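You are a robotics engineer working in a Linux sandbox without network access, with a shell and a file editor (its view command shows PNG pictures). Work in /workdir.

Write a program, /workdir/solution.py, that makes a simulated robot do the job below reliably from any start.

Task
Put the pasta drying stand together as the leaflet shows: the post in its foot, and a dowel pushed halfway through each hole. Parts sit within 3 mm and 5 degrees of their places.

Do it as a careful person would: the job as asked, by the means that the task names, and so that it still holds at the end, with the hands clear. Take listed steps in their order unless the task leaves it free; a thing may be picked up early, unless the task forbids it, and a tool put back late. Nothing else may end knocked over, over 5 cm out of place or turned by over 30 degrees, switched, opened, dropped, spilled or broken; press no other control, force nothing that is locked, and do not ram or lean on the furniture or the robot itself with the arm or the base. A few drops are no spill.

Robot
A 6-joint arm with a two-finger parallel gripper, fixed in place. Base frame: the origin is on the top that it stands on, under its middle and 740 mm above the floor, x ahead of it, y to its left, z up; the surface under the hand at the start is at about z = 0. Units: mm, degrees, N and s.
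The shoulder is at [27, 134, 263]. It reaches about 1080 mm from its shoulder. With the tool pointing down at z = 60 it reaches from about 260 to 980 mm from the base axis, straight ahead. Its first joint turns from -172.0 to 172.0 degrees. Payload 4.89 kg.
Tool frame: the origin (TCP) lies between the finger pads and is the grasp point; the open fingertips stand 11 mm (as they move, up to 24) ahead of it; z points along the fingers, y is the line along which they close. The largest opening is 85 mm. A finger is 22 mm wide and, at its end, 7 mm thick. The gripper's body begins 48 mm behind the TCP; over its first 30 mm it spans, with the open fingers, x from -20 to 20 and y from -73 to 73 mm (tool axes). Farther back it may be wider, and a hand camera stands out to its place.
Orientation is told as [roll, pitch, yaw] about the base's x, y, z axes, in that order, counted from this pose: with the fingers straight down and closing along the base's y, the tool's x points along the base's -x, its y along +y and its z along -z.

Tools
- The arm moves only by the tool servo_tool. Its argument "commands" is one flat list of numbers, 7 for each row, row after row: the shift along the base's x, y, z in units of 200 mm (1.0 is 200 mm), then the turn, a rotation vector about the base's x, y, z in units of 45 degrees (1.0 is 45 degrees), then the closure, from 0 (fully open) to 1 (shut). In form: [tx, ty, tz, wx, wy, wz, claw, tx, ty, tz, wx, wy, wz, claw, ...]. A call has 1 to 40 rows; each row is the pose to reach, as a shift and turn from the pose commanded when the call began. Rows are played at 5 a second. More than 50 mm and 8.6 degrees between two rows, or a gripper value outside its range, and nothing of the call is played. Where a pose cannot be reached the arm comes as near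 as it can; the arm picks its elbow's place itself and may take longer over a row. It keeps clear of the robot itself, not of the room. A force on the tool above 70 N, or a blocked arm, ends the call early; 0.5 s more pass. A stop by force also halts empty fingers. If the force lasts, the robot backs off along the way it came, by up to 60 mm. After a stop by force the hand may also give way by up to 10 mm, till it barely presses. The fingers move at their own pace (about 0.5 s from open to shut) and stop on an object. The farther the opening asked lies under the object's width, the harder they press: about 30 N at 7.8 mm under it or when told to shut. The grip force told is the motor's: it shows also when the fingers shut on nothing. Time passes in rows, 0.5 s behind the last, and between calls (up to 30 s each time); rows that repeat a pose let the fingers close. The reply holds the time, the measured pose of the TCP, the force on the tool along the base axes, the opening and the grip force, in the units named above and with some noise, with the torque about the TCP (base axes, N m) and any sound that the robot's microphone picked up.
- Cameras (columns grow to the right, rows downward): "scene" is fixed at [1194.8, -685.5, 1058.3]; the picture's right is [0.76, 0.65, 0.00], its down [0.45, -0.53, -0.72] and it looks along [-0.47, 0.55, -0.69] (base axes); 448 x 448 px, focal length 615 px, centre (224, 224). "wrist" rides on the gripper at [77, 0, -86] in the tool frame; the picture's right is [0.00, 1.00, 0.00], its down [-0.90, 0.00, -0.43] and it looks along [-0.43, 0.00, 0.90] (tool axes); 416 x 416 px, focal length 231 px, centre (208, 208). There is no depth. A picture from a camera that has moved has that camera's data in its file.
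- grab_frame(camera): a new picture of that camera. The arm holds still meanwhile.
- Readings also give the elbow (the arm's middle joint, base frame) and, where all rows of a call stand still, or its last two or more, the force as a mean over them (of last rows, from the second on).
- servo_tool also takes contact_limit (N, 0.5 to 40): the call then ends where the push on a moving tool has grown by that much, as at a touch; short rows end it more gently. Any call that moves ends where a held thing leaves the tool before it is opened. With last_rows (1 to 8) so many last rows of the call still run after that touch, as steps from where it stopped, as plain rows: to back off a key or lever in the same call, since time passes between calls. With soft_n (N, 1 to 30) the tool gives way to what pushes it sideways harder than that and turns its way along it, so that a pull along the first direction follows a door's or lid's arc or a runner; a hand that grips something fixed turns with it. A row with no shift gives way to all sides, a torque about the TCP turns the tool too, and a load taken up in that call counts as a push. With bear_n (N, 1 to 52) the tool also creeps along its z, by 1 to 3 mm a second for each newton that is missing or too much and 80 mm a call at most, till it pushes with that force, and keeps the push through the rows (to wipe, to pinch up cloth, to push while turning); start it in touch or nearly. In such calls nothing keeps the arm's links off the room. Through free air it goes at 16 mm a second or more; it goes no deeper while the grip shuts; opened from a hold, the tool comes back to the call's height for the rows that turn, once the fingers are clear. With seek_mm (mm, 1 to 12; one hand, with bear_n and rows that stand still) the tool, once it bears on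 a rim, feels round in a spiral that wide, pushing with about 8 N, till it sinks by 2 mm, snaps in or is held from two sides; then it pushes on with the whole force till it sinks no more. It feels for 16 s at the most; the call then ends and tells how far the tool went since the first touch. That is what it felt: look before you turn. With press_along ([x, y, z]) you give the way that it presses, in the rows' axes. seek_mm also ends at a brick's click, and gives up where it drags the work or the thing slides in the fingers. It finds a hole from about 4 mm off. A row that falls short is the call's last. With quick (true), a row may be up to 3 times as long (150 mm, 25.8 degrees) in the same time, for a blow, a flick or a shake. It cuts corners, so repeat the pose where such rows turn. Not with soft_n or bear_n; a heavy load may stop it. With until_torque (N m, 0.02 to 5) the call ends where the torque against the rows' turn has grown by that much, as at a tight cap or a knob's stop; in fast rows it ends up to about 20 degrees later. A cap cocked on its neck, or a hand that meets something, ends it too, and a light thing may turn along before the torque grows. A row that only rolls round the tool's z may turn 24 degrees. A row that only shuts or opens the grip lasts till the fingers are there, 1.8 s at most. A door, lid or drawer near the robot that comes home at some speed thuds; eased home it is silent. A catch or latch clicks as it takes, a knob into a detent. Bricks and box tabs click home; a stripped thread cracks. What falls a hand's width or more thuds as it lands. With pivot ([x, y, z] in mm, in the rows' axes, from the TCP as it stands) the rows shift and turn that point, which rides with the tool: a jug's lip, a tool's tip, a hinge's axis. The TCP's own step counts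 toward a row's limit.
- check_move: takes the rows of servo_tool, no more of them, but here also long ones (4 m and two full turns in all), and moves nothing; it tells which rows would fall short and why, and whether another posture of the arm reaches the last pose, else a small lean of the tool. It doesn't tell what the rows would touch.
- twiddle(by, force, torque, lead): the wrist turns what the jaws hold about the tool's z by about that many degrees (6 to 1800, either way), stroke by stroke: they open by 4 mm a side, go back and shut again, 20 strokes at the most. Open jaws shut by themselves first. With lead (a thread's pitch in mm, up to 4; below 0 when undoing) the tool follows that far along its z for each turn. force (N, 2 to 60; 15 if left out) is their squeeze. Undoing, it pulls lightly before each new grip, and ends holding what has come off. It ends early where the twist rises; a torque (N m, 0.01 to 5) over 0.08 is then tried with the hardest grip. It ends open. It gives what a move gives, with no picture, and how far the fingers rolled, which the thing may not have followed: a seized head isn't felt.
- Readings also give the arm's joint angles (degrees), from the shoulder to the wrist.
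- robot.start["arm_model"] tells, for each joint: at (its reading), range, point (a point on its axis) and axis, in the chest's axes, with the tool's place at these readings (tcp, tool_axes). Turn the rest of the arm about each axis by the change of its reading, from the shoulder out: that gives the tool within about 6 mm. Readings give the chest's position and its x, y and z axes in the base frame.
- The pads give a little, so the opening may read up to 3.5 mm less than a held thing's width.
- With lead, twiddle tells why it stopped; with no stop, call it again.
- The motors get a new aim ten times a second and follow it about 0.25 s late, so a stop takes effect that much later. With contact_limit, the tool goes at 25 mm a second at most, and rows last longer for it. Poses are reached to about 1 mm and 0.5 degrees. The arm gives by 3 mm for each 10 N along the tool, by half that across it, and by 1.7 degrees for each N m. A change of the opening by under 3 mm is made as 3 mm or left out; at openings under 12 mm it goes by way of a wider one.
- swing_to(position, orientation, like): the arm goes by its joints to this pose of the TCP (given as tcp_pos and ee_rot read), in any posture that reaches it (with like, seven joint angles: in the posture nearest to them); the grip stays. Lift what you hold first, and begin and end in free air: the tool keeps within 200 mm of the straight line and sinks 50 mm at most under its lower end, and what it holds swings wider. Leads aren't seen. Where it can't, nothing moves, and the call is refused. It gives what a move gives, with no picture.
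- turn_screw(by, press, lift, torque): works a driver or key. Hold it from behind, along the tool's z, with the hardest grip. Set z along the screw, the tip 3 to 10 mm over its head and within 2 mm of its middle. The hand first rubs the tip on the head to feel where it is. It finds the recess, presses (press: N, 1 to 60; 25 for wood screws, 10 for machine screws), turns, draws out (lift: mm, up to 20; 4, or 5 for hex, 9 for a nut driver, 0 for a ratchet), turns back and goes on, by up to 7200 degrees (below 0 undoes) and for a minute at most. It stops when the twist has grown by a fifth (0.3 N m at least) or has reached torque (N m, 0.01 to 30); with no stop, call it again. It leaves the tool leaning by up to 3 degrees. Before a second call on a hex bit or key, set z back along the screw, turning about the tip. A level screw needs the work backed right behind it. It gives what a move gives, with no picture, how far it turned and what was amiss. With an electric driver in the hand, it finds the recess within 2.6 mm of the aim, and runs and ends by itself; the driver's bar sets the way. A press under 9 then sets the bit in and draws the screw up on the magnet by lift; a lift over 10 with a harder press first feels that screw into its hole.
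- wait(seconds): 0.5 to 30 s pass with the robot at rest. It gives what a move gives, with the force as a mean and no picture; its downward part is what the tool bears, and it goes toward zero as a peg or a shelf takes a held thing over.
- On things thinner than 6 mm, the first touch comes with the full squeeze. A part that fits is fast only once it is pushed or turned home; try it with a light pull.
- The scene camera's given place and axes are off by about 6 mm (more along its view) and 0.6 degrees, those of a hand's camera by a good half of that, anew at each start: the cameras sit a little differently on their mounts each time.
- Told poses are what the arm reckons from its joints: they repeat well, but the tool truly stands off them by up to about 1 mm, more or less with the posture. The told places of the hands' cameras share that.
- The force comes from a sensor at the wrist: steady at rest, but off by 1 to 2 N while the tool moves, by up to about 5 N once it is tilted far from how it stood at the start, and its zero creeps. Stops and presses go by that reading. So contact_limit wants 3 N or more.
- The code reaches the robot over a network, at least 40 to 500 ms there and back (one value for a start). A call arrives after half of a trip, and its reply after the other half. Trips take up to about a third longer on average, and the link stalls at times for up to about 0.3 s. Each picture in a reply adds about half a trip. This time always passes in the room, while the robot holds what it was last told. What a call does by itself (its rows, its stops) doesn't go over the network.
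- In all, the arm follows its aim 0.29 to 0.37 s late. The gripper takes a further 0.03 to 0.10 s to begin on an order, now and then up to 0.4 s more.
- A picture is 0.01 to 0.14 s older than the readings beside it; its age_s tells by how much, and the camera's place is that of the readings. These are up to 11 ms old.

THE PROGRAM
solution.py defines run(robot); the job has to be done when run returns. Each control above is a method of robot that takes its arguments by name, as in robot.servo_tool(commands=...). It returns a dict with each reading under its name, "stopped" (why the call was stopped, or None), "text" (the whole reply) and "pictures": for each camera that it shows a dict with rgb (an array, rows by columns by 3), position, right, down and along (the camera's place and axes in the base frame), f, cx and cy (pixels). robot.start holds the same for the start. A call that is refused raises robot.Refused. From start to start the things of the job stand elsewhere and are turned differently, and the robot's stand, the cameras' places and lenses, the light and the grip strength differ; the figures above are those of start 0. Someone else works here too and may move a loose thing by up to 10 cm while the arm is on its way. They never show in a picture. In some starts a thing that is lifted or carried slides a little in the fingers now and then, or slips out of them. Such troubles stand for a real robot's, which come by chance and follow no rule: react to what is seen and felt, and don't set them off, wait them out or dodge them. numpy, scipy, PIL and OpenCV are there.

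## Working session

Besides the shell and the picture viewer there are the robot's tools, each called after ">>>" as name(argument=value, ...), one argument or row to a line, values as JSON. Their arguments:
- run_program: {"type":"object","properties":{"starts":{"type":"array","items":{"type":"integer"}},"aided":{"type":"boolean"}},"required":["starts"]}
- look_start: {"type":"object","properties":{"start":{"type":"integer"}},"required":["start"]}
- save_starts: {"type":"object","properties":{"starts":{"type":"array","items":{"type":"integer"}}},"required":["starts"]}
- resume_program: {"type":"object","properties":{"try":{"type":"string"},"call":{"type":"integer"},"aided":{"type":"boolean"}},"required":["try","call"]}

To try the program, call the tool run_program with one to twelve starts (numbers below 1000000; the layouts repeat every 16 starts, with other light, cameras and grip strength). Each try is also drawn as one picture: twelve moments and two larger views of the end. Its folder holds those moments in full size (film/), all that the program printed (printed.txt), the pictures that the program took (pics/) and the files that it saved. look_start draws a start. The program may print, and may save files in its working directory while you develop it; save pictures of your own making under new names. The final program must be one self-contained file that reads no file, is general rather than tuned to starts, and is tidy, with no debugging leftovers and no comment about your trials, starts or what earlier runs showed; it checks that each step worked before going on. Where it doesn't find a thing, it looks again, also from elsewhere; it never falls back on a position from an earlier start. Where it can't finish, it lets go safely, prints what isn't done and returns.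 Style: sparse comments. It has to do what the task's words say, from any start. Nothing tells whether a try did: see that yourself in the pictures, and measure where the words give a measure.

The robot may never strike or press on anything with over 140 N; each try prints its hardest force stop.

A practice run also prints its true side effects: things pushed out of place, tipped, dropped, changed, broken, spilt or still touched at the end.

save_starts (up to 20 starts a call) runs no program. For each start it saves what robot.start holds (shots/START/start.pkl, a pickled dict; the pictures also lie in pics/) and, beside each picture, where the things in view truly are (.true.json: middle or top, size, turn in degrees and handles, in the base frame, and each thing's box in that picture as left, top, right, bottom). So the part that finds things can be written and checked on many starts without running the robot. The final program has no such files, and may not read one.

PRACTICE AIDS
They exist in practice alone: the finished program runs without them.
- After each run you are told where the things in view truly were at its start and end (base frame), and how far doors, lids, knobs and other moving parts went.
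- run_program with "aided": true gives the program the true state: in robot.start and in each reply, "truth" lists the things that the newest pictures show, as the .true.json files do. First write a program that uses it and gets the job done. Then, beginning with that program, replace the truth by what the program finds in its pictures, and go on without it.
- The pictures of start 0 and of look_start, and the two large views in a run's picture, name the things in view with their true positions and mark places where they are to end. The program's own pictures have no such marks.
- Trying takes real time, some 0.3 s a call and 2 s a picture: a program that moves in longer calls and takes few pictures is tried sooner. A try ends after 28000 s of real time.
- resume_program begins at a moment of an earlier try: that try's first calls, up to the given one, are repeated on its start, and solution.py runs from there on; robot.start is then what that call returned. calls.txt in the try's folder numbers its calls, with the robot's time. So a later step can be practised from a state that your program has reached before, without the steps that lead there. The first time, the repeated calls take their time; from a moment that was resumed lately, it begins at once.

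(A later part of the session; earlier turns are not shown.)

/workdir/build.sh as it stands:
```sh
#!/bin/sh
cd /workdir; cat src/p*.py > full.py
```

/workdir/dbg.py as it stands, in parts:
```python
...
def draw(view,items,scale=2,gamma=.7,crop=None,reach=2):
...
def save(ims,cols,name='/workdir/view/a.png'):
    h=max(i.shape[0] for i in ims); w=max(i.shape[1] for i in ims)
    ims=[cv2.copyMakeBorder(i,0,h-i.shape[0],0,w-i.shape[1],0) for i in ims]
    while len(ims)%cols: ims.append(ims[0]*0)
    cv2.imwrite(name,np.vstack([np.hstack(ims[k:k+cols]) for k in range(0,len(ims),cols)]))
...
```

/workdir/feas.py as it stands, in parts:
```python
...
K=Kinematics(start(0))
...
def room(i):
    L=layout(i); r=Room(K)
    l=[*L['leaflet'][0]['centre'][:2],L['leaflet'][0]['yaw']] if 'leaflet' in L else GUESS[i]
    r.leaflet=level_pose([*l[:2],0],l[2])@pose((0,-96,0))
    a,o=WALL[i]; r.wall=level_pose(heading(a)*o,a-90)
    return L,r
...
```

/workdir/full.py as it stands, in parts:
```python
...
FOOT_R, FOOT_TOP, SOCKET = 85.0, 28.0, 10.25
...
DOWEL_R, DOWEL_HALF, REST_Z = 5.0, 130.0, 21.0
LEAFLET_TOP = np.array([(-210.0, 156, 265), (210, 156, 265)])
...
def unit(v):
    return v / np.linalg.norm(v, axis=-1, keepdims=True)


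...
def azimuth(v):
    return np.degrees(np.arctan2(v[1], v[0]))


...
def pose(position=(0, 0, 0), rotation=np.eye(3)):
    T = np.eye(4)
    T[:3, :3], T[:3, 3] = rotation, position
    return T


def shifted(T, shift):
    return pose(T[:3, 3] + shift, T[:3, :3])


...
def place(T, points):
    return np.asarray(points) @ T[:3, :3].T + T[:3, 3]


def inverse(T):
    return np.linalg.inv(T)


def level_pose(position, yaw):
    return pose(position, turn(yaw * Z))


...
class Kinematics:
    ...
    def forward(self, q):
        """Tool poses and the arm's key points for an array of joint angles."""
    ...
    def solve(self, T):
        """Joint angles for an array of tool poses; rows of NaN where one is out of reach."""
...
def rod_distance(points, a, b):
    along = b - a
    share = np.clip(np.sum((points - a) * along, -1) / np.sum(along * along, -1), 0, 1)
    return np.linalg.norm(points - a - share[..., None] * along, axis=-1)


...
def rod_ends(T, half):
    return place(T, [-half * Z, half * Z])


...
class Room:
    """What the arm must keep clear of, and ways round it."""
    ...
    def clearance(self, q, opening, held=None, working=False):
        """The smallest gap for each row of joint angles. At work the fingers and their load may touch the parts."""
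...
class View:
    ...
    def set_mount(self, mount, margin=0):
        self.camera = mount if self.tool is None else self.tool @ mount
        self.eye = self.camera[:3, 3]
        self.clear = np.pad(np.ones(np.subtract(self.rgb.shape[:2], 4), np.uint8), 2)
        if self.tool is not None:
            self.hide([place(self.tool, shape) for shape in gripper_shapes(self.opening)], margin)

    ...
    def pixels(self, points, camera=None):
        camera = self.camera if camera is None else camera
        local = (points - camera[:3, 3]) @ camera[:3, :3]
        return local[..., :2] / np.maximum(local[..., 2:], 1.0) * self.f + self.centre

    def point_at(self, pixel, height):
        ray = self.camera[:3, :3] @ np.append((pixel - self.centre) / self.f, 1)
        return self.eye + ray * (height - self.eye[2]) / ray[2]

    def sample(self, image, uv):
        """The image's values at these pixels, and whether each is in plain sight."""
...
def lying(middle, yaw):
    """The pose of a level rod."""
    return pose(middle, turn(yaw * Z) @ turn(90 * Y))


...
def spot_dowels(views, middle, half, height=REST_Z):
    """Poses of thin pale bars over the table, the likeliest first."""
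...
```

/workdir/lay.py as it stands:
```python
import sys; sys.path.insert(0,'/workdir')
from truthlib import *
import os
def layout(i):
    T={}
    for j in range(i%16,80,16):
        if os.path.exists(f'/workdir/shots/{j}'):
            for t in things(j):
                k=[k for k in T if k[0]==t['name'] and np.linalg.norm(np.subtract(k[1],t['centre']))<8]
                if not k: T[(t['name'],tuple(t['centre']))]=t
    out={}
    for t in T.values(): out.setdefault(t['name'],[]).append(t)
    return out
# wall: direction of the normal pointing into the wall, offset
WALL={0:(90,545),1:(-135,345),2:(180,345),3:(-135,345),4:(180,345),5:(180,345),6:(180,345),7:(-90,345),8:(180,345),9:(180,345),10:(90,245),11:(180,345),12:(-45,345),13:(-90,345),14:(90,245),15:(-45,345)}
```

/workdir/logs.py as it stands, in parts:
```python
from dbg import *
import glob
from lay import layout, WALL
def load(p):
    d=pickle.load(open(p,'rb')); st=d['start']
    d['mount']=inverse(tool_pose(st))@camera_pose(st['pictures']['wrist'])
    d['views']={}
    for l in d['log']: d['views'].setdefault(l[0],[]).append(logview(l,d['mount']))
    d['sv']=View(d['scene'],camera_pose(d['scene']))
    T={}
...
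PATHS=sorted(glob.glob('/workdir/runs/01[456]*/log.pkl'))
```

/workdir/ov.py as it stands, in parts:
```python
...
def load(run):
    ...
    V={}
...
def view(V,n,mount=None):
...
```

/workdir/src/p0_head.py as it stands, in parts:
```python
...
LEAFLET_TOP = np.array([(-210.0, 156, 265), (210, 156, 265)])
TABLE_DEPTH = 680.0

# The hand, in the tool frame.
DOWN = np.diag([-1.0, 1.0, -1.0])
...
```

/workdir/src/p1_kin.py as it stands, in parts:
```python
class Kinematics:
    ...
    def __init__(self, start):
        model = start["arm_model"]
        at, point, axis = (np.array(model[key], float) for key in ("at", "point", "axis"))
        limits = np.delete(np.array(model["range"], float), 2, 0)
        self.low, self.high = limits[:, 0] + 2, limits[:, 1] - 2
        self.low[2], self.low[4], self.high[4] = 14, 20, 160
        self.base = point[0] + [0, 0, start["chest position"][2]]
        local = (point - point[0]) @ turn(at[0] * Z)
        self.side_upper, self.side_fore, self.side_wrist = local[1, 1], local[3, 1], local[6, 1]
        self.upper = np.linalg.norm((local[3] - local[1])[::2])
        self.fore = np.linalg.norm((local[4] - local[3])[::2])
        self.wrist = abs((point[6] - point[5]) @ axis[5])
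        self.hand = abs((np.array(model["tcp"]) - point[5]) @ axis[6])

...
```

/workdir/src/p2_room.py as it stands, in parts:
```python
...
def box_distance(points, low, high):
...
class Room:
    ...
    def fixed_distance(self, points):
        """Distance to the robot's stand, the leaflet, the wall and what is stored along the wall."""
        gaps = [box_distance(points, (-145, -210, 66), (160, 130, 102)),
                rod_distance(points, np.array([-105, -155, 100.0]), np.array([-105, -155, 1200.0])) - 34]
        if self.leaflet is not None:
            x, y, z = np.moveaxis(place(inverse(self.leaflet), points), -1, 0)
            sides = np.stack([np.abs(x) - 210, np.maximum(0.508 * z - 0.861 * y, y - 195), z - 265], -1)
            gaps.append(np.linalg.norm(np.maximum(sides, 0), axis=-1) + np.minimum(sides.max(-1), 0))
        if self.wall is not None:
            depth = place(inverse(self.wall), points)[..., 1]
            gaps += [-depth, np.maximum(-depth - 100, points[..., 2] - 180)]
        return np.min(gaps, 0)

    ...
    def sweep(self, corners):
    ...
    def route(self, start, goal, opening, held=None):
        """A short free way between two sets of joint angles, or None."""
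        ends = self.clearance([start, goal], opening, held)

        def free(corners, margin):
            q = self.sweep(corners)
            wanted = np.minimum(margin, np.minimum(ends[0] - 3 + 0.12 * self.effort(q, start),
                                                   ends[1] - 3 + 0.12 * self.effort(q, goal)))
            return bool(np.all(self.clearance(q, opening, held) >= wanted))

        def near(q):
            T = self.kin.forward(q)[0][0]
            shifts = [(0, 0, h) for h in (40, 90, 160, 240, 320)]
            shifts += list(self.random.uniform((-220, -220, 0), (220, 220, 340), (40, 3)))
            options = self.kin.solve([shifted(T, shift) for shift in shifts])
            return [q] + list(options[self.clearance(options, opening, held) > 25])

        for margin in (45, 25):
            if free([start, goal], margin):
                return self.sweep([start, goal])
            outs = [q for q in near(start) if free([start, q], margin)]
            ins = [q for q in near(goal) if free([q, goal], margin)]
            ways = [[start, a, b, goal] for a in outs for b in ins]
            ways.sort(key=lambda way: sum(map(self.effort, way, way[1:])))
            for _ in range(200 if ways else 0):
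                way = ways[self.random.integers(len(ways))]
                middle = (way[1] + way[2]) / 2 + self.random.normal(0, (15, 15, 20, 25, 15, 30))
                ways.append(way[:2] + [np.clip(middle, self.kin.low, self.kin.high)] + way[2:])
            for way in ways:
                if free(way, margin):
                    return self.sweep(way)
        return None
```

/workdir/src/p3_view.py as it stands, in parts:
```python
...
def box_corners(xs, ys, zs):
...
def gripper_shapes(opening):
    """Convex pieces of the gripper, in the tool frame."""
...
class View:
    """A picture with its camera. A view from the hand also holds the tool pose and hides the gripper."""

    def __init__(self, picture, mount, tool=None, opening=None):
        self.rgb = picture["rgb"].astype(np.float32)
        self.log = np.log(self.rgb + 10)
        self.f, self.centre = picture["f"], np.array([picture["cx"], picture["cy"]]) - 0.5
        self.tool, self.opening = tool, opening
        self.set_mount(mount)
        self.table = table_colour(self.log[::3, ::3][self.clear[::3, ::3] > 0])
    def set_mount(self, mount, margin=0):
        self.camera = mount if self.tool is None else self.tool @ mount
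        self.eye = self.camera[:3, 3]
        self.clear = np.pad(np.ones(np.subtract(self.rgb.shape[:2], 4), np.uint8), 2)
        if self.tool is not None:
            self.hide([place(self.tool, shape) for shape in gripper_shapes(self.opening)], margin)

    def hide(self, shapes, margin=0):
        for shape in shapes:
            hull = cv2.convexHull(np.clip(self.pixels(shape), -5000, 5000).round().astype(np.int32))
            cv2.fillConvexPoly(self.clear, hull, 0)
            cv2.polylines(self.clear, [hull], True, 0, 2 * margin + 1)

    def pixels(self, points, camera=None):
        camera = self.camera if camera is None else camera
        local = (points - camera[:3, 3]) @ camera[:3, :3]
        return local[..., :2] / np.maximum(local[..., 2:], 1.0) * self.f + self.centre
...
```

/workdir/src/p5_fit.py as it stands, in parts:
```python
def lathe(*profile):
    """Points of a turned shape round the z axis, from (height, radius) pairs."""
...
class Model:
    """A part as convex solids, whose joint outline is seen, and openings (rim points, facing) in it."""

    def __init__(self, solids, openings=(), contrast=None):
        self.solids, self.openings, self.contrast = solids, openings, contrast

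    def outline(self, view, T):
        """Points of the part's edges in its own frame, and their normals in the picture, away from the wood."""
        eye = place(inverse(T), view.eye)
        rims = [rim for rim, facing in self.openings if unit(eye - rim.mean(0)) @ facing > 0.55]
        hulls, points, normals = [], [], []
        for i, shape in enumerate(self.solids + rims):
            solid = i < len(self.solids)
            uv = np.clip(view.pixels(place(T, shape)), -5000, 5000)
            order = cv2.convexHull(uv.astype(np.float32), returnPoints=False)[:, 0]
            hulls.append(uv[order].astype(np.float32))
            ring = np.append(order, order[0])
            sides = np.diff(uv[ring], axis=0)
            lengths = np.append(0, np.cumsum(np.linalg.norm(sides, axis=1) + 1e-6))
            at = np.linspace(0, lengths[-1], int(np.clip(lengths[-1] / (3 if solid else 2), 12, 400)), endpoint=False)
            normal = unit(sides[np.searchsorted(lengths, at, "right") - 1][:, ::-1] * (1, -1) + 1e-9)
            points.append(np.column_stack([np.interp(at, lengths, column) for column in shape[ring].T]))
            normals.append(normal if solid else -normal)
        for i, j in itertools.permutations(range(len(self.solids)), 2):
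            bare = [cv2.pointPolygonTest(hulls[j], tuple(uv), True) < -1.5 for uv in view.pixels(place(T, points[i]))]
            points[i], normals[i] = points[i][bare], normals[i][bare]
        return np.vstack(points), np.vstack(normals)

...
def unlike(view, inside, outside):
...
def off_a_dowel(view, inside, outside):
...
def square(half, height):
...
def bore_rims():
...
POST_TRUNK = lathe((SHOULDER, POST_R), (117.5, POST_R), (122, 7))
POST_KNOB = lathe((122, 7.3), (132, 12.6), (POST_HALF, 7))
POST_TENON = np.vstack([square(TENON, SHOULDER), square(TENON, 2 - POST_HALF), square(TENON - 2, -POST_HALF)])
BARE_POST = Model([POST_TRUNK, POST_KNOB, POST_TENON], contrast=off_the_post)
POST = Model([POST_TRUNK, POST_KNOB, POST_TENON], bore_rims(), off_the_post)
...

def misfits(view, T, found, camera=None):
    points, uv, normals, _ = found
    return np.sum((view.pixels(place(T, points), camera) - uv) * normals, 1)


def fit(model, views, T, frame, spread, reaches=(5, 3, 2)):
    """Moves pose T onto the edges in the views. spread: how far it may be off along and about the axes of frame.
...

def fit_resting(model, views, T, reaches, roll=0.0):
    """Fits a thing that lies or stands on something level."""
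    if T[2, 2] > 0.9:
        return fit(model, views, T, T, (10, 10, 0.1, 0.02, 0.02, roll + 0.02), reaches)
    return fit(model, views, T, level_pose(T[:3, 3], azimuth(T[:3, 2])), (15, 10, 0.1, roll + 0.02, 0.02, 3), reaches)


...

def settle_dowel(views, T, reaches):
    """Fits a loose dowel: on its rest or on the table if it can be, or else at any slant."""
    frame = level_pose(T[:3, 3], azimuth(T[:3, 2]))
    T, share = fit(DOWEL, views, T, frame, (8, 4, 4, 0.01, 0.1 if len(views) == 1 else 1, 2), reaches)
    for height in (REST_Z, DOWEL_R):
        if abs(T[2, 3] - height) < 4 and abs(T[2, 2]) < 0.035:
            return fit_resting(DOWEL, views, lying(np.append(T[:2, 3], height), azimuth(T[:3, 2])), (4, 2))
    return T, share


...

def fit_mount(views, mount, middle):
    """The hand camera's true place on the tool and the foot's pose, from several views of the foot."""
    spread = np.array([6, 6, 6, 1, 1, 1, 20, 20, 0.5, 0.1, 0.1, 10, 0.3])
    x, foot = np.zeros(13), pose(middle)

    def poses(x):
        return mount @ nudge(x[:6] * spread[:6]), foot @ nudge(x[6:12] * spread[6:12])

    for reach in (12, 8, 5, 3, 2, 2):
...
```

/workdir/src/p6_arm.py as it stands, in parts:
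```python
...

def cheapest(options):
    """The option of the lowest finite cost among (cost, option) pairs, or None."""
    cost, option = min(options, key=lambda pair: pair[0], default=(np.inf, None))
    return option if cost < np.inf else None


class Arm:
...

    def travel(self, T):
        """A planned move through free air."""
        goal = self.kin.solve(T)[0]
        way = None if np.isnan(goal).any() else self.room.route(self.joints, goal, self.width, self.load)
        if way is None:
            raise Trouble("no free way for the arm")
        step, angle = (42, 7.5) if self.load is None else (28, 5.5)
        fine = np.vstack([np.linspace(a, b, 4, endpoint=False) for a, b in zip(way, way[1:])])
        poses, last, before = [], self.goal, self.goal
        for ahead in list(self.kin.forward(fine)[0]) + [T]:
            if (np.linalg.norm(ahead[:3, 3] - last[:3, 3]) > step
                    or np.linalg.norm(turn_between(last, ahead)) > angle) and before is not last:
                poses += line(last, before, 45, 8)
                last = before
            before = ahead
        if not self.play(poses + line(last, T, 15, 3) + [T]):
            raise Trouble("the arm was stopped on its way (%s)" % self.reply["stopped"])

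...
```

```bash
cd /workdir; python - <<'EOF'
import pickle,numpy as np,re
from feas import *
o=pickle.load(open('runs/022_start48/lim.pkl','rb'))
R=Room(K); R.ceiling=36
def real(x): return x[2] and 'meet' in x[2] and float(re.search(r'and ([\d.]+) deg',x[3])[1])<10
sel=[x for x in o if (not x[2] or real(x)) and x[0][0]<110 and x[0][2]<157]
q=np.array([x[0] for x in sel]); bad=np.array([bool(x[2]) for x in sel]); c=R.clearance(q,10,working=True)
T,key=K.forward(q); base=np.broadcast_to(K.base,key['elbow'].shape)
def d(p): return np.minimum(rod_distance(p,base-170*Z,base+20*Z),rod_distance(p,base,key['shoulder']))
w=np.min([d(key[k]) for k in('wrist1','wrist2','wrist3')],0)
u=np.min([rod_distance(key[k],key['shoulder'],key['elbow']) for k in('wrist1','wrist2','wrist3')],0)
for i in np.argsort(w)[:45]: print(q[i],'BAD' if bad[i] else '   ',int(c[i]),int(w[i]),int(u[i]))
print([(int(c[i]),int(w[i]),int(u[i])) for i in np.where(bad)[0]])
EOF
```

```text
[-35. -48. 157. 111. 102. -46.]     22 148 154
[-96. -33. 157. 122.  48. -72.]     82 152 155
[-89. -48. 156. 103.  71. -85.] BAD 27 152 158
[ -6. -37. 156. 107. 134.  94.] BAD 27 152 156
[-68. -27. 157. 142.  68.  28.]     86 153 154
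[ -1. -44. 156. 103.  97. -42.] BAD 0 154 159
[ 29. -16. 157. 162. 141.  36.]     25 154 153
[-67. -59. 155.  99. 116. -71.] BAD 6 159 164
[-53. -56. 155. 106.  67.  57.]     41 159 164
[ 16.  -9. 156. 148.  84. 137.]     76 160 156
[-42. -41. 155. 109.  99. 131.]     44 160 164
[-55.   6. 157. 164.  96. -49.]     73 162 153
[ 88.  -7. 156. 135.  98. -83.]     10 162 157
[ 39.  -3. 156. 196. 108.  26.]     84 162 157
[ -7.   2. 157. 175.  85. 124.]     86 162 155
[-13.   5. 157. 170. 100. 149.]     86 163 155
[ 62. -10. 156. 155. 119. 120.]     47 163 159
[ 51. -10. 156. 132.  86. -84.]     57 163 160
[-48.  13. 157. 159. 102.  79.]     48 164 153
[-37. -20. 155. 154.  70.  -2.]     86 165 164
[-62. -33. 155. 107. 122.  88.]     33 166 168
[-35.  11. 157. 198. 127.  33.]     78 166 156
[-13.   9. 156. 171.  88. 132.]     84 166 156
[ 85.  12. 156. 165.  97.  94.]     59 167 156
[ -7. -26. 155. 103.  86. 125.]     20 167 167
[ -3.  -9. 155. 115. 119. 112.] BAD 9 168 164
[ -1. -39. 154. 101.  73.  63.] BAD 22 168 171
[  3. -15. 155. 117. 102. -94.]     13 168 166
[-38. -26. 154. 109.  87.  50.]     49 169 169
[-63.   8. 156. 163. 110.  -5.]     39 170 160
[-13. -25. 154. 113. 115. -55.]     59 170 170
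[ 14.  21. 156. 197. 102.  16.]     84 170 157
[-62.  -5. 155. 143.  79.  43.]     86 171 165
[-80.  15. 156. 189.  59. -18.]     82 172 160
[ 82.  12. 156. 138.  89.  50.] BAD 0 172 161
[ -7.  -6. 155. 169. 141.  94.]     64 173 167
[-76.  17. 156. 195.  85. -12.]     76 173 160
[ 35. -15. 154. 112.  83. -24.]     19 173 170
[-83. -45. 153. 100.  47. -89.]     65 174 177
[ 42.   1. 155. 139. 121. -21.]     23 174 166
[-39.   2. 155. 184.  74. -58.]     86 175 166
[ 95.  47. 153. 246. 108. -14.]     36 175 170
[ 14.   8. 155. 205.  97.  43.]     81 176 166
[-16.  30. 155. 186.  60.  96.]     38 178 165
[ 21. -13. 154. 130.  97.  21.]     48 178 174
[(3, 196, 191), (27, 152, 158), (22, 168, 171), (3, 359, 318), (2, 183, 177), (6, 222, 214), (0, 172, 161), (27, 152, 156), (31, 278, 264), (6, 187, 197), (22, 188, 189), (1, 189, 181), (0, 154, 159), (6, 159, 164), (9, 168, 164), (19, 193, 194), (38, 258, 248), (0, 184, 187), (44, 268, 257)]
```

```bash
cd /workdir; python - <<'EOF'
p='src/p1_kin.py'; s=open(p).read()
s=s.replace("        self.low[2], self.low[4], self.high[4] = 14, 20, 160\n","        self.low[[1, 2, 4]], self.high[[0, 2, 4]] = (-32, 14, 20), (122, 156, 160)\n")
open(p,'w').write(s)
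p='src/p5_fit.py'; s=open(p).read()
s=s.replace('''    """A part as convex solids, whose joint outline is seen, and openings (rim points, facing) in it."""

    def __init__(self, solids, openings=(), contrast=None):
        self.solids, self.openings, self.contrast = solids, openings, contrast
''','''    """A part as convex solids, whose joint outline is seen, and rims (points, facing) of holes and faces on it."""

    def __init__(self, contrast, solids, rims=(), facing=0.55):
        self.contrast, self.solids, self.rims, self.facing = contrast, solids, rims, facing
''')
s=s.replace("for rim, facing in self.openings if unit(eye - rim.mean(0)) @ facing > 0.55]","for rim, facing in self.rims if unit(eye - rim.mean(0)) @ facing > self.facing]")
a=s.index('BARE_POST = Model'); b=s.index('def misfits')
s=s[:a]+'''BARE_POST = Model(off_the_post, [POST_TRUNK, POST_KNOB, POST_TENON])
POST = Model(off_the_post, BARE_POST.solids, bore_rims())
SEATED_POST = Model(off_the_post, [POST_TRUNK, POST_KNOB], POST.rims)
DISC = Model(paler, [lathe((FOOT_TOP - 1.5, FOOT_R))])
FOOT = Model(paler, DISC.solids, [(square(SOCKET + 0.5, FOOT_TOP - 1), Z)])
DOWEL_SHAPE = lathe((-DOWEL_HALF, 3.7), (2 - DOWEL_HALF, DOWEL_R), (DOWEL_HALF - 2, DOWEL_R), (DOWEL_HALF, 3.7))
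DOWEL = Model(off_a_dowel, [DOWEL_SHAPE])
HELD_DOWEL = Model(unlike, [DOWEL_SHAPE], [(lathe((-DOWEL_HALF, 3.7)), -Z)], 0.2)
LEAFLET = Model(paler, [np.vstack([LEAFLET_TOP, LEAFLET_TOP * X])])


'''+s[b:]
open(p,'w').write(s)
EOF
./build.sh; cat > t_hd.py <<'EOF'
from ov import *
d,V=load('runs/021_start48'); ims=[]
for f in d['fits']:
    if f[8][0]=='aim' and f[0]=='DOWEL':
        v=view(V,f[1][0]); t=min([t for t in v.truth if t['name']=='dowel'],key=lambda t:np.linalg.norm(f[2][:3,3]-t['centre']))
        for off in (-3,0,3,6):
            T=f[2]@pose((0,0,off)); R,s=fit(HELD_DOWEL,[v],T,f[3],f[4],f[5])
            print(f[1],off,round(s,2),R[:3,3]-t['centre'],place(inverse(v.tool),rod_ends(R,130)).ravel())
        R,s=fit(HELD_DOWEL,[v],f[2],f[3],f[4],f[5])
        ims.append(draw(v,[(HELD_DOWEL,R)],6,crop=(165,65,230,115))); ims.append(draw(v,[(HELD_DOWEL,R)],6,crop=(170,305,235,355)))
save(ims,4)
EOF
python t_hd.py
```

```text
[64] -3 0.91 [0.02 0.8  0.24] [  76.5    -0.24  -20.63 -159.86    1.56   87.69]
[64] 0 0.91 [0.02 0.8  0.24] [  76.5    -0.24  -20.63 -159.86    1.56   87.69]
[64] 3 0.76 [1.98 0.79 0.42] [  74.36   -0.22  -20.61 -161.47    1.56   88.85]
[64] 6 0.57 [4.91 0.78 0.15] [  71.57   -0.15  -19.64 -163.87    1.56   90.66]
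[70] -3 0.95 [-0.06  0.12  0.82] [  76.5    -0.26  -20.56 -159.89    1.64   87.67]
[70] 0 0.95 [-0.04  0.12  0.78] [  76.5    -0.27  -20.53 -159.89    1.64   87.72]
[70] 3 0.74 [1.93 0.11 0.96] [  74.36   -0.24  -20.46 -161.53    1.64   88.85]
[70] 6 0.57 [4.76 0.11 0.77] [  71.61   -0.19  -19.66 -163.85    1.63   90.6 ]
[170] -3 0.91 [0.23 0.22 0.59] [  74.94   -0.14  -19.03 -162.13    1.59   87.71]
[170] 0 0.91 [0.23 0.23 0.59] [  74.94   -0.13  -19.03 -162.13    1.59   87.72]
[170] 3 0.9 [0.21 0.19 0.61] [  74.94   -0.15  -19.11 -162.09    1.59   87.72]
[170] 6 0.57 [2.54 1.37 0.81] [  72.08   -0.26  -19.11 -164.2     1.7    89.36]
[203] -3 0.94 [-0.78 -0.05  0.89] [  76.99   -0.16  -19.52 -160.34    1.51   86.65]
[203] 0 0.94 [-0.78 -0.05  0.89] [  76.99   -0.16  -19.51 -160.34    1.51   86.64]
[203] 3 0.62 [0.52 2.15 0.94] [  74.4    -0.13  -19.07 -162.48    1.48   88.1 ]
[203] 6 0.31 [1.78 4.29 0.62] [  72.11   -0.07  -18.07 -164.52    1.45   89.63]
```

View /workdir/view/a.png

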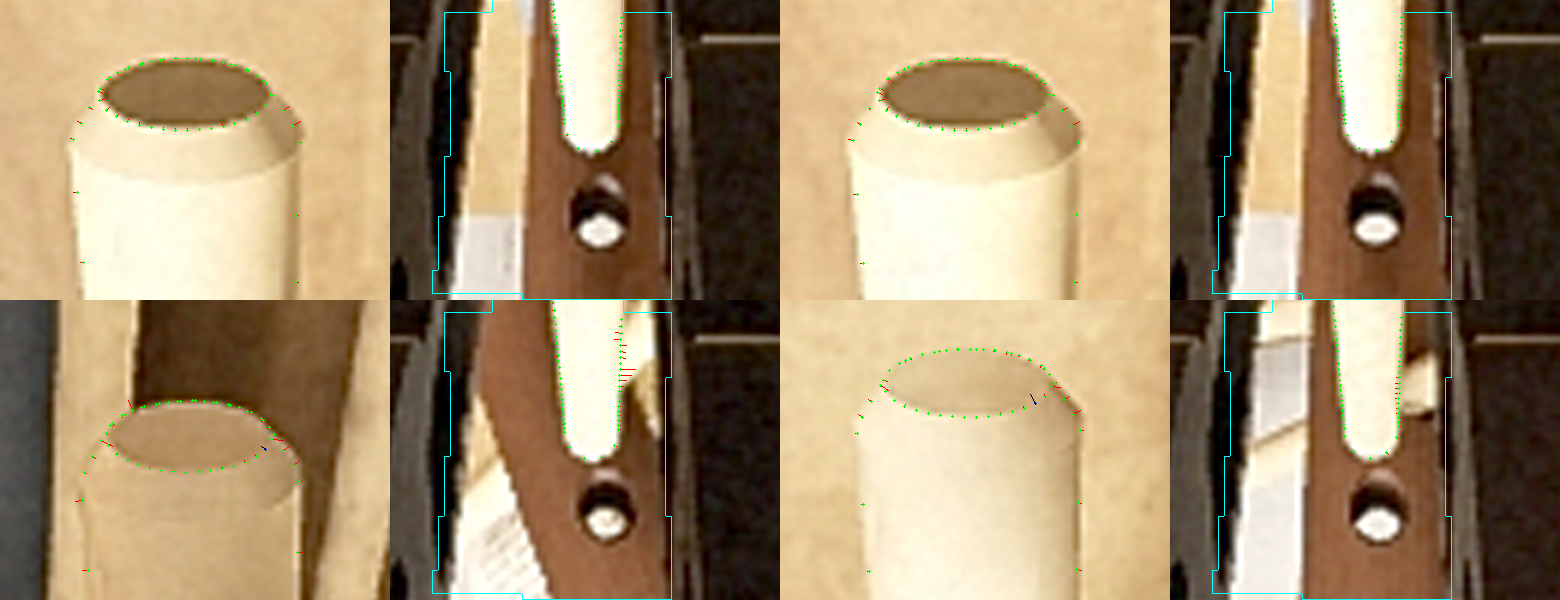

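```bash
cd /workdir; python - <<'EOF'
p='src/p5_fit.py'; s=open(p).read()
s=s.replace("lathe((-DOWEL_HALF, 3.7), (2 - DOWEL_HALF, DOWEL_R), (DOWEL_HALF - 2, DOWEL_R), (DOWEL_HALF, 3.7))","lathe((-DOWEL_HALF, 3.5), (1.5 - DOWEL_HALF, DOWEL_R), (DOWEL_HALF - 1.5, DOWEL_R), (DOWEL_HALF, 3.5))")
s=s.replace("lathe((-DOWEL_HALF, 3.7))","lathe((-DOWEL_HALF, 3.5))")
a=s.index('def settle_dowel'); b=s.index('def fit_mount')
s=s[:a]+'''def find_ends(views, T, span):
    """How far along its axis a dowel lies off pose T, and the share of its visible ends that show there."""
    shifts = np.arange(-span, span, 0.25)
    scores, weights = [], []
    for view, end in itertools.product(views, (DOWEL_HALF, -DOWEL_HALF)):
        eye = place(inverse(T), view.eye)
        near = unit(eye * (1, 1, 0))
        rim = end * Z + 3.3 * near * np.sign(1 - eye[2] / end) + np.outer([-1.5, 0, 1.5], np.cross(Z, near))
        steps = np.add.outer(np.sign(end) * np.array([-7, -1.8, 1.8]), shifts)
        rgb, seen = view.sample(view.rgb, view.pixels(place(T, rim[:, None, None] + steps[..., None] * Z)))
        body, inside, outside = rgb.mean(0)
        strength = off_a_dowel(view, inside, outside) - 0.5 * unlike(view, body, inside)
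        scores.append(np.where(seen.all((0, 1)), np.log1p(np.maximum(strength, 0)), 0.3))
        weights.append(seen.all((0, 1)))
    best = np.argmax(np.sum(np.sqrt(scores), 0) - 0.3 * np.abs(shifts) / span)
    return shifts[best], np.sum(np.array(scores)[:, best] > 0.6) / max(2, np.array(weights)[:, best].sum())


def settle_dowel(views, T, reaches):
    """Fits a loose dowel: on its rest or on the table if it can be, or else at any slant."""
    frame = level_pose(T[:3, 3], azimuth(T[:3, 2]))
    T, share = fit(DOWEL, views, T, frame, (8, 4, 4, 0.01, 0.1 if len(views) == 1 else 1, 2), reaches)
    for height in (REST_Z, DOWEL_R):
        if abs(T[2, 3] - height) < 4 and abs(T[2, 2]) < 0.035:
            return fit_resting(DOWEL, views, lying(np.append(T[:2, 3], height), azimuth(T[:3, 2])), (4, 2))
    return T, share


def find_dowels(view, middle, half):
    found = []
    for height in (REST_Z, DOWEL_R):
        for T in spot_dowels([view], middle, half, height):
            T, share = settle_dowel([view], T, (6, 4, 2))
            if share > 0.6 and T[2, 3] < 45 and all(np.linalg.norm((T - other)[:3, 3]) > 15 for other in found):
                found.append(T)
    return found


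'''+s[b:]
open(p,'w').write(s)
EOF
./build.sh; cat > t_ends.py <<'EOF'
from ov import *
d,V=load('runs/021_start48'); done=set()
for f in d['fits']:
    if f[8][0]!='aim' and 'measure_dowel' in f[8] and f[1][0] not in done:
        done.add(f[1][0]); v=view(V,f[1][0]); t=min([t for t in v.truth if t['name']=='dowel'],key=lambda t:np.linalg.norm(f[2][:3,3]-t['centre']))
        o=[]
        for off in (-20,0,20):
            T=f[6]@pose((0,0,off)); s,c=find_ends([v],T,40); o.append((round(float((place(T,s*Z)-t['centre'])@T[:3,2]),1),float(c)))
        print(f[1],o)
EOF
python t_ends.py
```

```text
[89] [(-0.5, 1.0), (-0.5, 1.0), (-0.5, 1.0)]
[101] [(0.0, 1.0), (0.0, 1.0), (0.0, 1.0)]
[114] [(0.1, 1.0), (0.1, 1.0), (0.1, 1.0)]
[126] [(0.5, 1.0), (0.5, 1.0), (0.5, 1.0)]
[190] [(0.0, 1.0), (0.0, 1.0), (0.0, 1.0)]
[223] [(0.3, 1.0), (0.3, 1.0), (0.3, 1.0)]
[235] [(0.4, 1.0), (0.4, 1.0), (0.4, 1.0)]
```

```bash
cd /workdir; python - <<'EOF'
p='src/p2_room.py'; s=open(p).read()
a=s.index('        def near(q):'); b=s.index('            ways = [[start')
s=s[:a]+'''        def near(q, margin):
            T = self.kin.forward(q)[0][0]
            shifts = [(0, 0, h) for h in (40, 90, 160, 240, 320)]
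            shifts += list(self.random.uniform((-220, -220, 0), (220, 220, 340), (40, 3)))
            shifts += list(self.random.uniform((-110, -110, -20), (110, 110, 70), (30, 3)))
            options = self.kin.solve([shifted(T, shift) for shift in shifts])
            return [q] + list(options[self.clearance(options, opening, held) > min(margin, 25)])

        for margin in (45, 25, 14):
            if free([start, goal], margin):
                return self.sweep([start, goal])
            outs = [q for q in near(start, margin) if free([start, q], margin)]
            ins = [q for q in near(goal, margin) if free([q, goal], margin)]
'''+s[b:]
s=s.replace('''            ways.sort(key=lambda way: sum(map(self.effort, way, way[1:])))
            for _ in range(200 if ways else 0):''','''            ways.sort(key=lambda way: sum(map(self.effort, way, way[1:])))
            ways = ways[:100] + ways[100::max(1, len(ways) // 200)]
            for _ in range(200 if ways else 0):''')
s=s.replace('''        """A short free way between two sets of joint angles, or None."""
        ends = self.clearance([start, goal], opening, held)
''','''        """A short free way between two sets of joint angles, or None."""
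        ends = self.clearance([start, goal], opening, held)
        if np.isnan(goal).any():
            return None
''')
open(p,'w').write(s)

p='src/p6_arm.py'; s=open(p).read()
s=s.replace('''def cheapest(options):
    """The option of the lowest finite cost among (cost, option) pairs, or None."""
    cost, option = min(options, key=lambda pair: pair[0], default=(np.inf, None))
    return option if cost < np.inf else None
''','''def cheapest(options, works=lambda option: True):
    """Of (cost, option) pairs, the option of the lowest finite cost that works, or None."""
    ranked = sorted((pair for pair in options if pair[0] < np.inf), key=lambda pair: pair[0])
    return next((option for _, option in ranked[:6] if works(option)), None)
''')
s=s.replace('''        goal = self.kin.solve(T)[0]
        way = None if np.isnan(goal).any() else self.room.route(self.joints, goal, self.width, self.load)
''','''        way = self.room.route(self.joints, self.kin.solve(T)[0], self.width, self.load)
''')
s=s.replace('''    def travel(self, T):''','''    def can_travel(self, T, opening, load=None, start=None):
        start = self.joints if start is None else self.kin.solve(start)[0]
        return self.room.route(start, self.kin.solve(T)[0], opening, load) is not None

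    def travel(self, T):''')
open(p,'w').write(s)

p='src/p5_fit.py'; s=open(p).read()
a=s.index('def settle_dowel'); b=s.index('def fit_mount')
s=s[:a]+'''def find_dowels(view, middle, half):
    """(share, pose) of the dowels in a view, each taken to lie level on a rest or on the table."""
    found = []
    for T in spot_dowels([view], middle, half):
        fits = []
        for height in (REST_Z, DOWEL_R):
            guess = pose(view.point_at(view.pixels(T[:3, 3]), height), T[:3, :3])
            guess = fit_resting(DOWEL, [view], guess, (6, 3))[0]
            guess = guess @ pose(find_ends([view], guess, 20)[0] * Z)
            fits.append(fit_resting(DOWEL, [view], guess, (2, 2))[::-1])
        share, T = max(fits, key=lambda pair: pair[0])
        if share > 0.5 and all(np.linalg.norm((T - other)[:3, 3]) > 12 for _, other in found):
            found.append((share, T))
    return found


'''+s[b:]
s=s.replace('''def fit_resting(''','''def fit_any(model, views, guesses, frame, spread, reaches, enough=0.8):
    """The best fit from these first guesses, or the first that is good enough."""
    best = (None, -1.0)
    for T in guesses:
        best = max(best, fit(model, views, T, frame, spread, reaches), key=lambda pair: pair[1])
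        if best[1] > enough:
            break
    return best


def fit_resting(''')
open(p,'w').write(s)
EOF
./build.sh; cat > t_fd.py <<'EOF'
from logs import *
import time
for p in PATHS:
    d=load(p); T=d['T']; m,m2,F=pickle.load(open(p.replace('log.pkl','cal.pkl'),'rb'))
    D=np.array([x['centre'] for x in T['dowel']]); o=[]
    for v in d['views']['rest']:
        v.set_mount(m2); mid=v.point_at(v.centre-[0,88],21); t=time.time()
        for s,Q in find_dowels(v,mid,280):
            e=Q[:3,3]-D[np.argmin(np.linalg.norm(D-Q[:3,3],axis=1))]
            o.append('%.2f:%.1f%s'%(s,np.linalg.norm(e),'' if Q[2,3]>15 else 'L'))
        o.append('|')
    print(d['layout'],*o,round(time.time()-t,1))
EOF
python t_fd.py
```

```text
4 1.00:0.5 1.00:0.6 0.94:0.8 | 0.99:0.5 0.98:0.8 0.92:0.3 | 0.4
5 0.99:1.0 0.60:19.9 0.70:21.5L | 1.00:0.7 0.98:0.6 0.96:0.7 | 0.4
6 0.94:0.6 1.00:1.4 0.80:25.9 | 0.97:0.3 0.97:0.7 0.96:0.2 | 0.3
7 0.99:0.5 0.70:1.3 0.91:0.5 | 1.00:1.5 0.98:1.4 0.91:0.9 | 0.3
8 1.00:0.3 0.80:0.4 0.70:38.0L | 0.99:0.7 0.99:0.5 0.96:0.5 | 0.4
9 1.00:0.4 1.00:0.8 0.96:0.3 | 1.00:0.7 0.97:0.5 0.93:17.4L | 0.4
10 0.99:0.7 0.98:1.2 0.91:0.4 | 0.98:0.1 0.99:0.8 0.92:0.5 | 0.4
11 0.98:0.4 1.00:0.8 0.96:0.8 | 1.00:0.8 0.98:0.5 0.97:0.6 | 0.3
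12 0.99:0.8 0.97:0.9 1.00:0.4 | 0.98:0.8 1.00:1.2 0.92:0.9 | 0.3
13 1.00:0.4 0.99:0.5 0.97:0.7 | 0.99:1.8 0.99:0.5 0.93:1.0 | 0.4
14 1.00:0.7 0.99:1.3 0.94:1.1 | 0.99:0.5 0.96:17.9L 0.91:0.7 | 0.4
15 0.99:1.0 0.99:0.4 0.96:0.2 | 0.99:0.8 1.00:0.3 0.93:0.4 | 0.3
0 0.99:0.1 1.00:1.5 0.94:0.8 | 0.98:0.3 0.99:0.6 0.99:0.4 | 0.4
1 1.00:2.2 0.99:1.0 0.93:0.9 | 0.99:1.8 0.91:2.3 0.98:1.7 | 0.3
3 1.00:0.4 1.00:0.5 0.99:0.1 0.61:146.2L | 0.99:0.8 0.99:0.3 0.97:16.4L | 0.4
```

```bash
cd /workdir; sed -i 's/        share, T = max(fits, key=lambda pair: pair\[0\])/        share, T = fits[fits[1][0] > fits[0][0] + 0.12]/' src/p5_fit.py; ./build.sh; cat > t_fd2.py <<'EOF'
from logs import *
ims=[]
for p in PATHS:
    d=load(p)
    if d['layout'] not in (5,6,8,7): continue
    m,m2,F=pickle.load(open(p.replace('log.pkl','cal.pkl'),'rb'))
    v=d['views']['rest'][0]; v.set_mount(m2); mid=v.point_at(v.centre-[0,88],21)
    r=find_dowels(v,mid,280); print(d['layout'],[(round(s,2),Q[:3,3]) for s,Q in r])
    ims.append(draw(v,[(DOWEL,Q) for s,Q in r],1.8,crop=(30,0,386,270)))
save(ims,2)
EOF
python t_fd2.py
```

```text
5 [(0.99, array([ 189.97, -310.35,   21.01])), (0.6, array([  97.45, -329.85,   21.  ])), (0.6, array([ 142.39, -329.77,   21.  ]))]
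6 [(0.94, array([  97.72, -308.5 ,   21.  ])), (1.0, array([ 189.01, -291.97,   21.  ])), (0.8, array([ 146.65, -325.48,   21.  ]))]
7 [(0.99, array([330.35, 188.62,  21.  ])), (0.7, array([353.76, 278.28,  21.  ])), (0.91, array([342.48, 231.9 ,  20.99]))]
8 [(1.0, array([ 183.31, -294.16,   21.  ])), (0.8, array([  90.65, -293.87,   21.  ])), (0.6, array([ 135.4 , -332.79,   21.  ]))]
```

View /workdir/view/a.png

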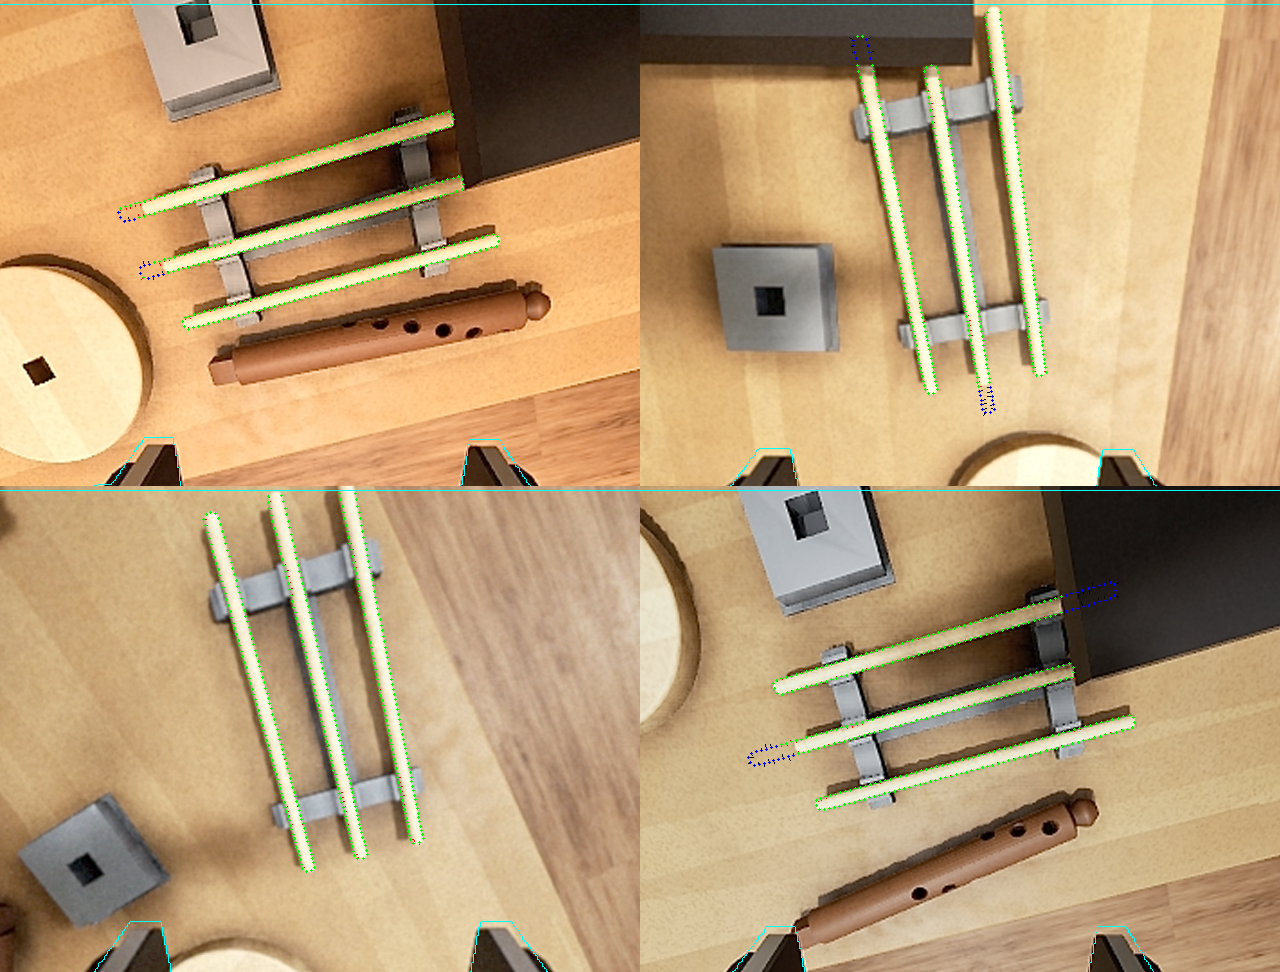

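```bash
cd /workdir; python - <<'EOF'
p='src/p0_head.py'; s=open(p).read()
s=s.replace("TABLE_DEPTH = 680.0\n","TABLE_DEPTH = 680.0\nPLATE = np.array([(-145.0, -210, 66), (160, 130, 102)])\n")
open(p,'w').write(s)
p='src/p2_room.py'; s=open(p).read()
s=s.replace("box_distance(points, (-145, -210, 66), (160, 130, 102))","box_distance(points, *PLATE)")
open(p,'w').write(s)
p='src/p3_view.py'; s=open(p).read()
s=s.replace('''            self.hide([place(self.tool, shape) for shape in gripper_shapes(self.opening)], margin)

    def hide(self, shapes, margin=0):
        for shape in shapes:
            hull = cv2.convexHull(np.clip(self.pixels(shape), -5000, 5000).round().astype(np.int32))
            cv2.fillConvexPoly(self.clear, hull, 0)
            cv2.polylines(self.clear, [hull], True, 0, 2 * margin + 1)
''','''            self.hide([place(self.tool, shape) for shape in gripper_shapes(self.opening)], margin)
            self.hide([box_corners(*np.linspace(*PLATE, 6).T)], 5)

    def hide(self, shapes, margin=0):
        for shape in shapes:
            shape = shape[(shape - self.eye) @ self.camera[:3, 2] > 1]
            if len(shape):
                hull = cv2.convexHull(np.clip(self.pixels(shape), -5000, 5000).round().astype(np.int32))
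                cv2.fillConvexPoly(self.clear, hull, 0)
                cv2.polylines(self.clear, [hull], True, 0, 2 * margin + 1)
''')
s=s.replace("A view from the hand also holds the tool pose and hides the gripper.","A view from the hand also holds the tool pose and hides the robot.")
open(p,'w').write(s)
EOF
sed -i 's/find_ends(\[view\], guess, 20)/find_ends([view], guess, 45)/' src/p5_fit.py; ./build.sh; python t_fd2.py; python t_fd.py
```

```text
5 [(0.99, array([ 189.97, -310.35,   21.01])), (1.0, array([  97.4 , -310.34,   21.  ])), (0.96, array([ 140.95, -315.69,    5.  ]))]
6 [(1.0, array([  97.73, -308.58,   21.  ])), (1.0, array([ 188.95, -291.73,   21.  ])), (0.92, array([ 141.83, -299.72,   21.  ]))]
7 [(0.99, array([330.35, 188.62,  21.  ])), (0.7, array([353.76, 278.28,  21.  ])), (0.91, array([342.48, 231.9 ,  20.99]))]
8 [(1.0, array([ 183.31, -294.17,   21.  ])), (1.0, array([  90.64, -293.87,   21.  ])), (0.76, array([ 135.29, -353.52,   21.  ]))]
4 1.00:0.6 0.94:0.8 1.00:0.8 | 0.99:0.5 0.98:0.8 0.92:0.3 | 0.3
5 0.99:1.0 1.00:0.5 0.96:17.0L | 1.00:0.7 0.98:0.6 0.96:0.7 | 0.3
6 1.00:0.6 1.00:1.2 0.92:0.3 | 0.97:0.3 0.97:0.7 0.96:0.2 | 0.3
7 0.99:0.5 0.70:1.3 0.91:0.5 | 1.00:1.5 0.98:1.4 0.91:0.9 | 0.3
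8 1.00:0.4 1.00:0.4 0.76:59.5 | 0.99:0.7 0.99:0.5 0.96:0.5 | 0.3
9 1.00:0.5 1.00:0.8 0.96:0.3 | 1.00:0.7 0.97:0.5 0.92:0.5 | 0.3
10 0.99:0.7 0.98:1.2 0.91:0.4 | 0.98:0.1 0.99:0.8 0.92:0.5 | 0.3
11 0.98:0.4 1.00:0.8 0.96:0.8 | 1.00:0.8 0.98:0.5 0.97:0.6 | 0.3
12 0.99:0.8 0.97:0.9 1.00:0.4 | 0.98:0.8 1.00:1.2 0.92:0.9 | 0.3
13 1.00:0.4 0.99:0.5 0.97:0.7 | 0.99:1.8 0.99:0.5 0.93:1.0 | 0.3
14 1.00:0.7 0.99:1.3 0.94:1.1 | 0.99:0.5 0.96:17.9L 0.91:0.7 | 0.3
15 0.99:1.0 0.99:0.4 0.96:0.2 | 0.99:0.9 1.00:0.3 0.93:0.4 | 0.3
0 0.99:0.1 1.00:1.5 0.94:0.8 | 0.98:0.3 0.99:0.6 0.99:0.4 | 0.3
1 1.00:2.2 0.99:0.9 0.93:0.9 | 0.99:1.8 0.91:2.3 0.98:1.7 | 0.3
3 1.00:0.5 1.00:0.5 0.99:0.1 0.60:135.9 | 0.99:0.8 0.99:0.3 0.96:0.8 | 0.3
```

View /workdir/view/a.png

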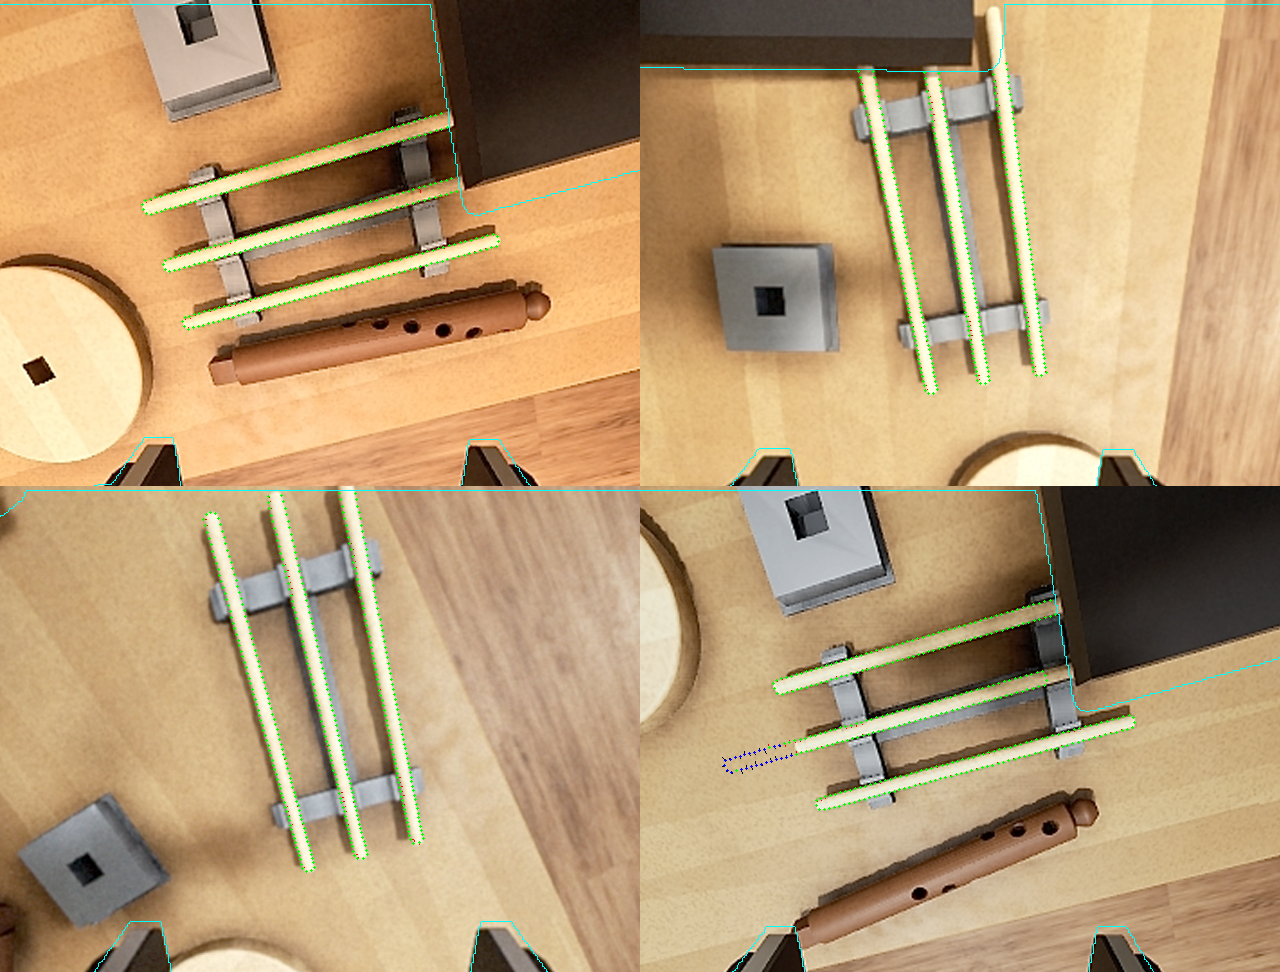

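```bash
cd /workdir; python - <<'EOF'
p='src/p5_fit.py'; s=open(p).read()
a=s.index('def find_ends'); b=s.index('def find_dowels')
s=s[:a]+'''def find_ends(views, T, span):
    """How far along its axis a dowel lies off pose T, and the share of its visible ends that show there."""
    shifts = np.arange(-span, span, 0.25)
    scores, visible = [], []
    for view, end in itertools.product(views, (DOWEL_HALF, -DOWEL_HALF)):
        eye, out = place(inverse(T), view.eye), np.sign(end) * Z
        near = unit(eye * (1, 1, 0))
        rim, side = end * Z + 3.3 * near * np.sign(1 - eye[2] / end), np.cross(Z, near)
        spots = rim + np.array([1.8 * out, -1.8 * out, -7 * out, 8 * side - 7 * out, -8 * side - 7 * out])
        points = spots[:, None] + shifts[:, None] * Z + np.multiply.outer([-1.5, 0, 1.5], side)[:, None, None]
        rgb, seen = view.sample(view.rgb, view.pixels(place(T, points)))
        outside, inside, body, left, right = rgb.mean(0)
        strength = np.minimum(off_a_dowel(view, inside, outside) - 0.5 * unlike(view, body, inside),
                              off_a_dowel(view, body, left) + off_a_dowel(view, body, right))
        visible.append(seen.all((0, 1)))
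        scores.append(np.where(visible[-1], np.log1p(np.maximum(strength, 0)), 0.5))
    best = np.argmax(np.sum(np.sqrt(scores), 0) - 0.2 * np.abs(shifts) / span)
    return shifts[best], np.sum(np.array(scores)[:, best] > 0.6) / max(2, np.array(visible)[:, best].sum())


'''+s[b:]
open(p,'w').write(s)
EOF
./build.sh; python t_fd.py; python t_ends.py
```

```text
4 1.00:0.6 0.94:0.8 1.00:0.8 | 0.99:0.5 0.98:0.8 0.92:0.3 | 0.3
5 0.99:1.0 1.00:0.5 0.96:0.4 | 1.00:0.7 0.98:0.6 0.96:0.7 | 0.3
6 1.00:0.6 1.00:1.2 0.92:0.3 | 0.97:0.3 0.97:0.7 0.96:0.2 | 0.3
7 0.99:0.5 0.70:1.6 0.91:0.5 | 1.00:1.5 0.98:1.4 0.91:0.9 | 0.3
8 1.00:0.4 1.00:0.4 0.76:59.5 | 0.99:0.7 0.99:0.5 0.96:0.5 | 0.3
9 1.00:0.5 1.00:0.8 0.96:0.3 | 1.00:0.7 0.97:0.5 0.92:0.5 | 0.3
10 0.99:0.7 0.98:1.2 0.91:0.4 | 0.98:0.1 0.99:0.8 0.92:0.5 | 0.3
11 0.98:0.4 1.00:0.8 0.96:0.8 | 1.00:0.8 0.98:0.5 0.97:0.6 | 0.3
12 0.99:0.8 0.97:0.9 1.00:0.4 | 0.98:0.8 1.00:1.2 0.92:0.9 | 0.3
13 1.00:0.4 0.99:0.5 0.97:0.7 | 0.99:1.8 0.99:0.5 0.93:1.0 | 0.3
14 1.00:0.7 0.99:1.3 0.94:1.1 | 0.99:0.5 0.96:17.9L 0.91:0.7 | 0.3
15 1.00:1.1 0.99:0.4 0.96:0.2 | 0.99:0.9 1.00:0.3 0.93:0.4 | 0.3
0 0.99:0.1 1.00:1.5 0.94:0.8 | 0.98:0.3 0.99:0.6 0.99:0.4 | 0.3
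1 1.00:2.2 0.99:0.9 0.93:0.9 | 0.99:1.8 0.91:2.3 0.98:1.7 | 0.3
3 1.00:0.5 1.00:0.5 0.99:0.1 0.61:141.2 | 0.99:0.8 0.99:0.3 0.96:0.8 | 0.3
[89] [(-0.5, 1.0), (-0.5, 1.0), (-0.5, 1.0)]
[101] [(0.0, 1.0), (0.0, 1.0), (0.0, 1.0)]
[114] [(0.1, 1.0), (0.1, 1.0), (0.1, 1.0)]
[126] [(0.5, 1.0), (0.5, 1.0), (0.5, 1.0)]
[190] [(-0.7, 1.0), (-0.7, 1.0), (-0.7, 1.0)]
[223] [(0.3, 1.0), (0.3, 1.0), (0.3, 1.0)]
[235] [(0.4, 1.0), (0.4, 1.0), (0.4, 1.0)]
```

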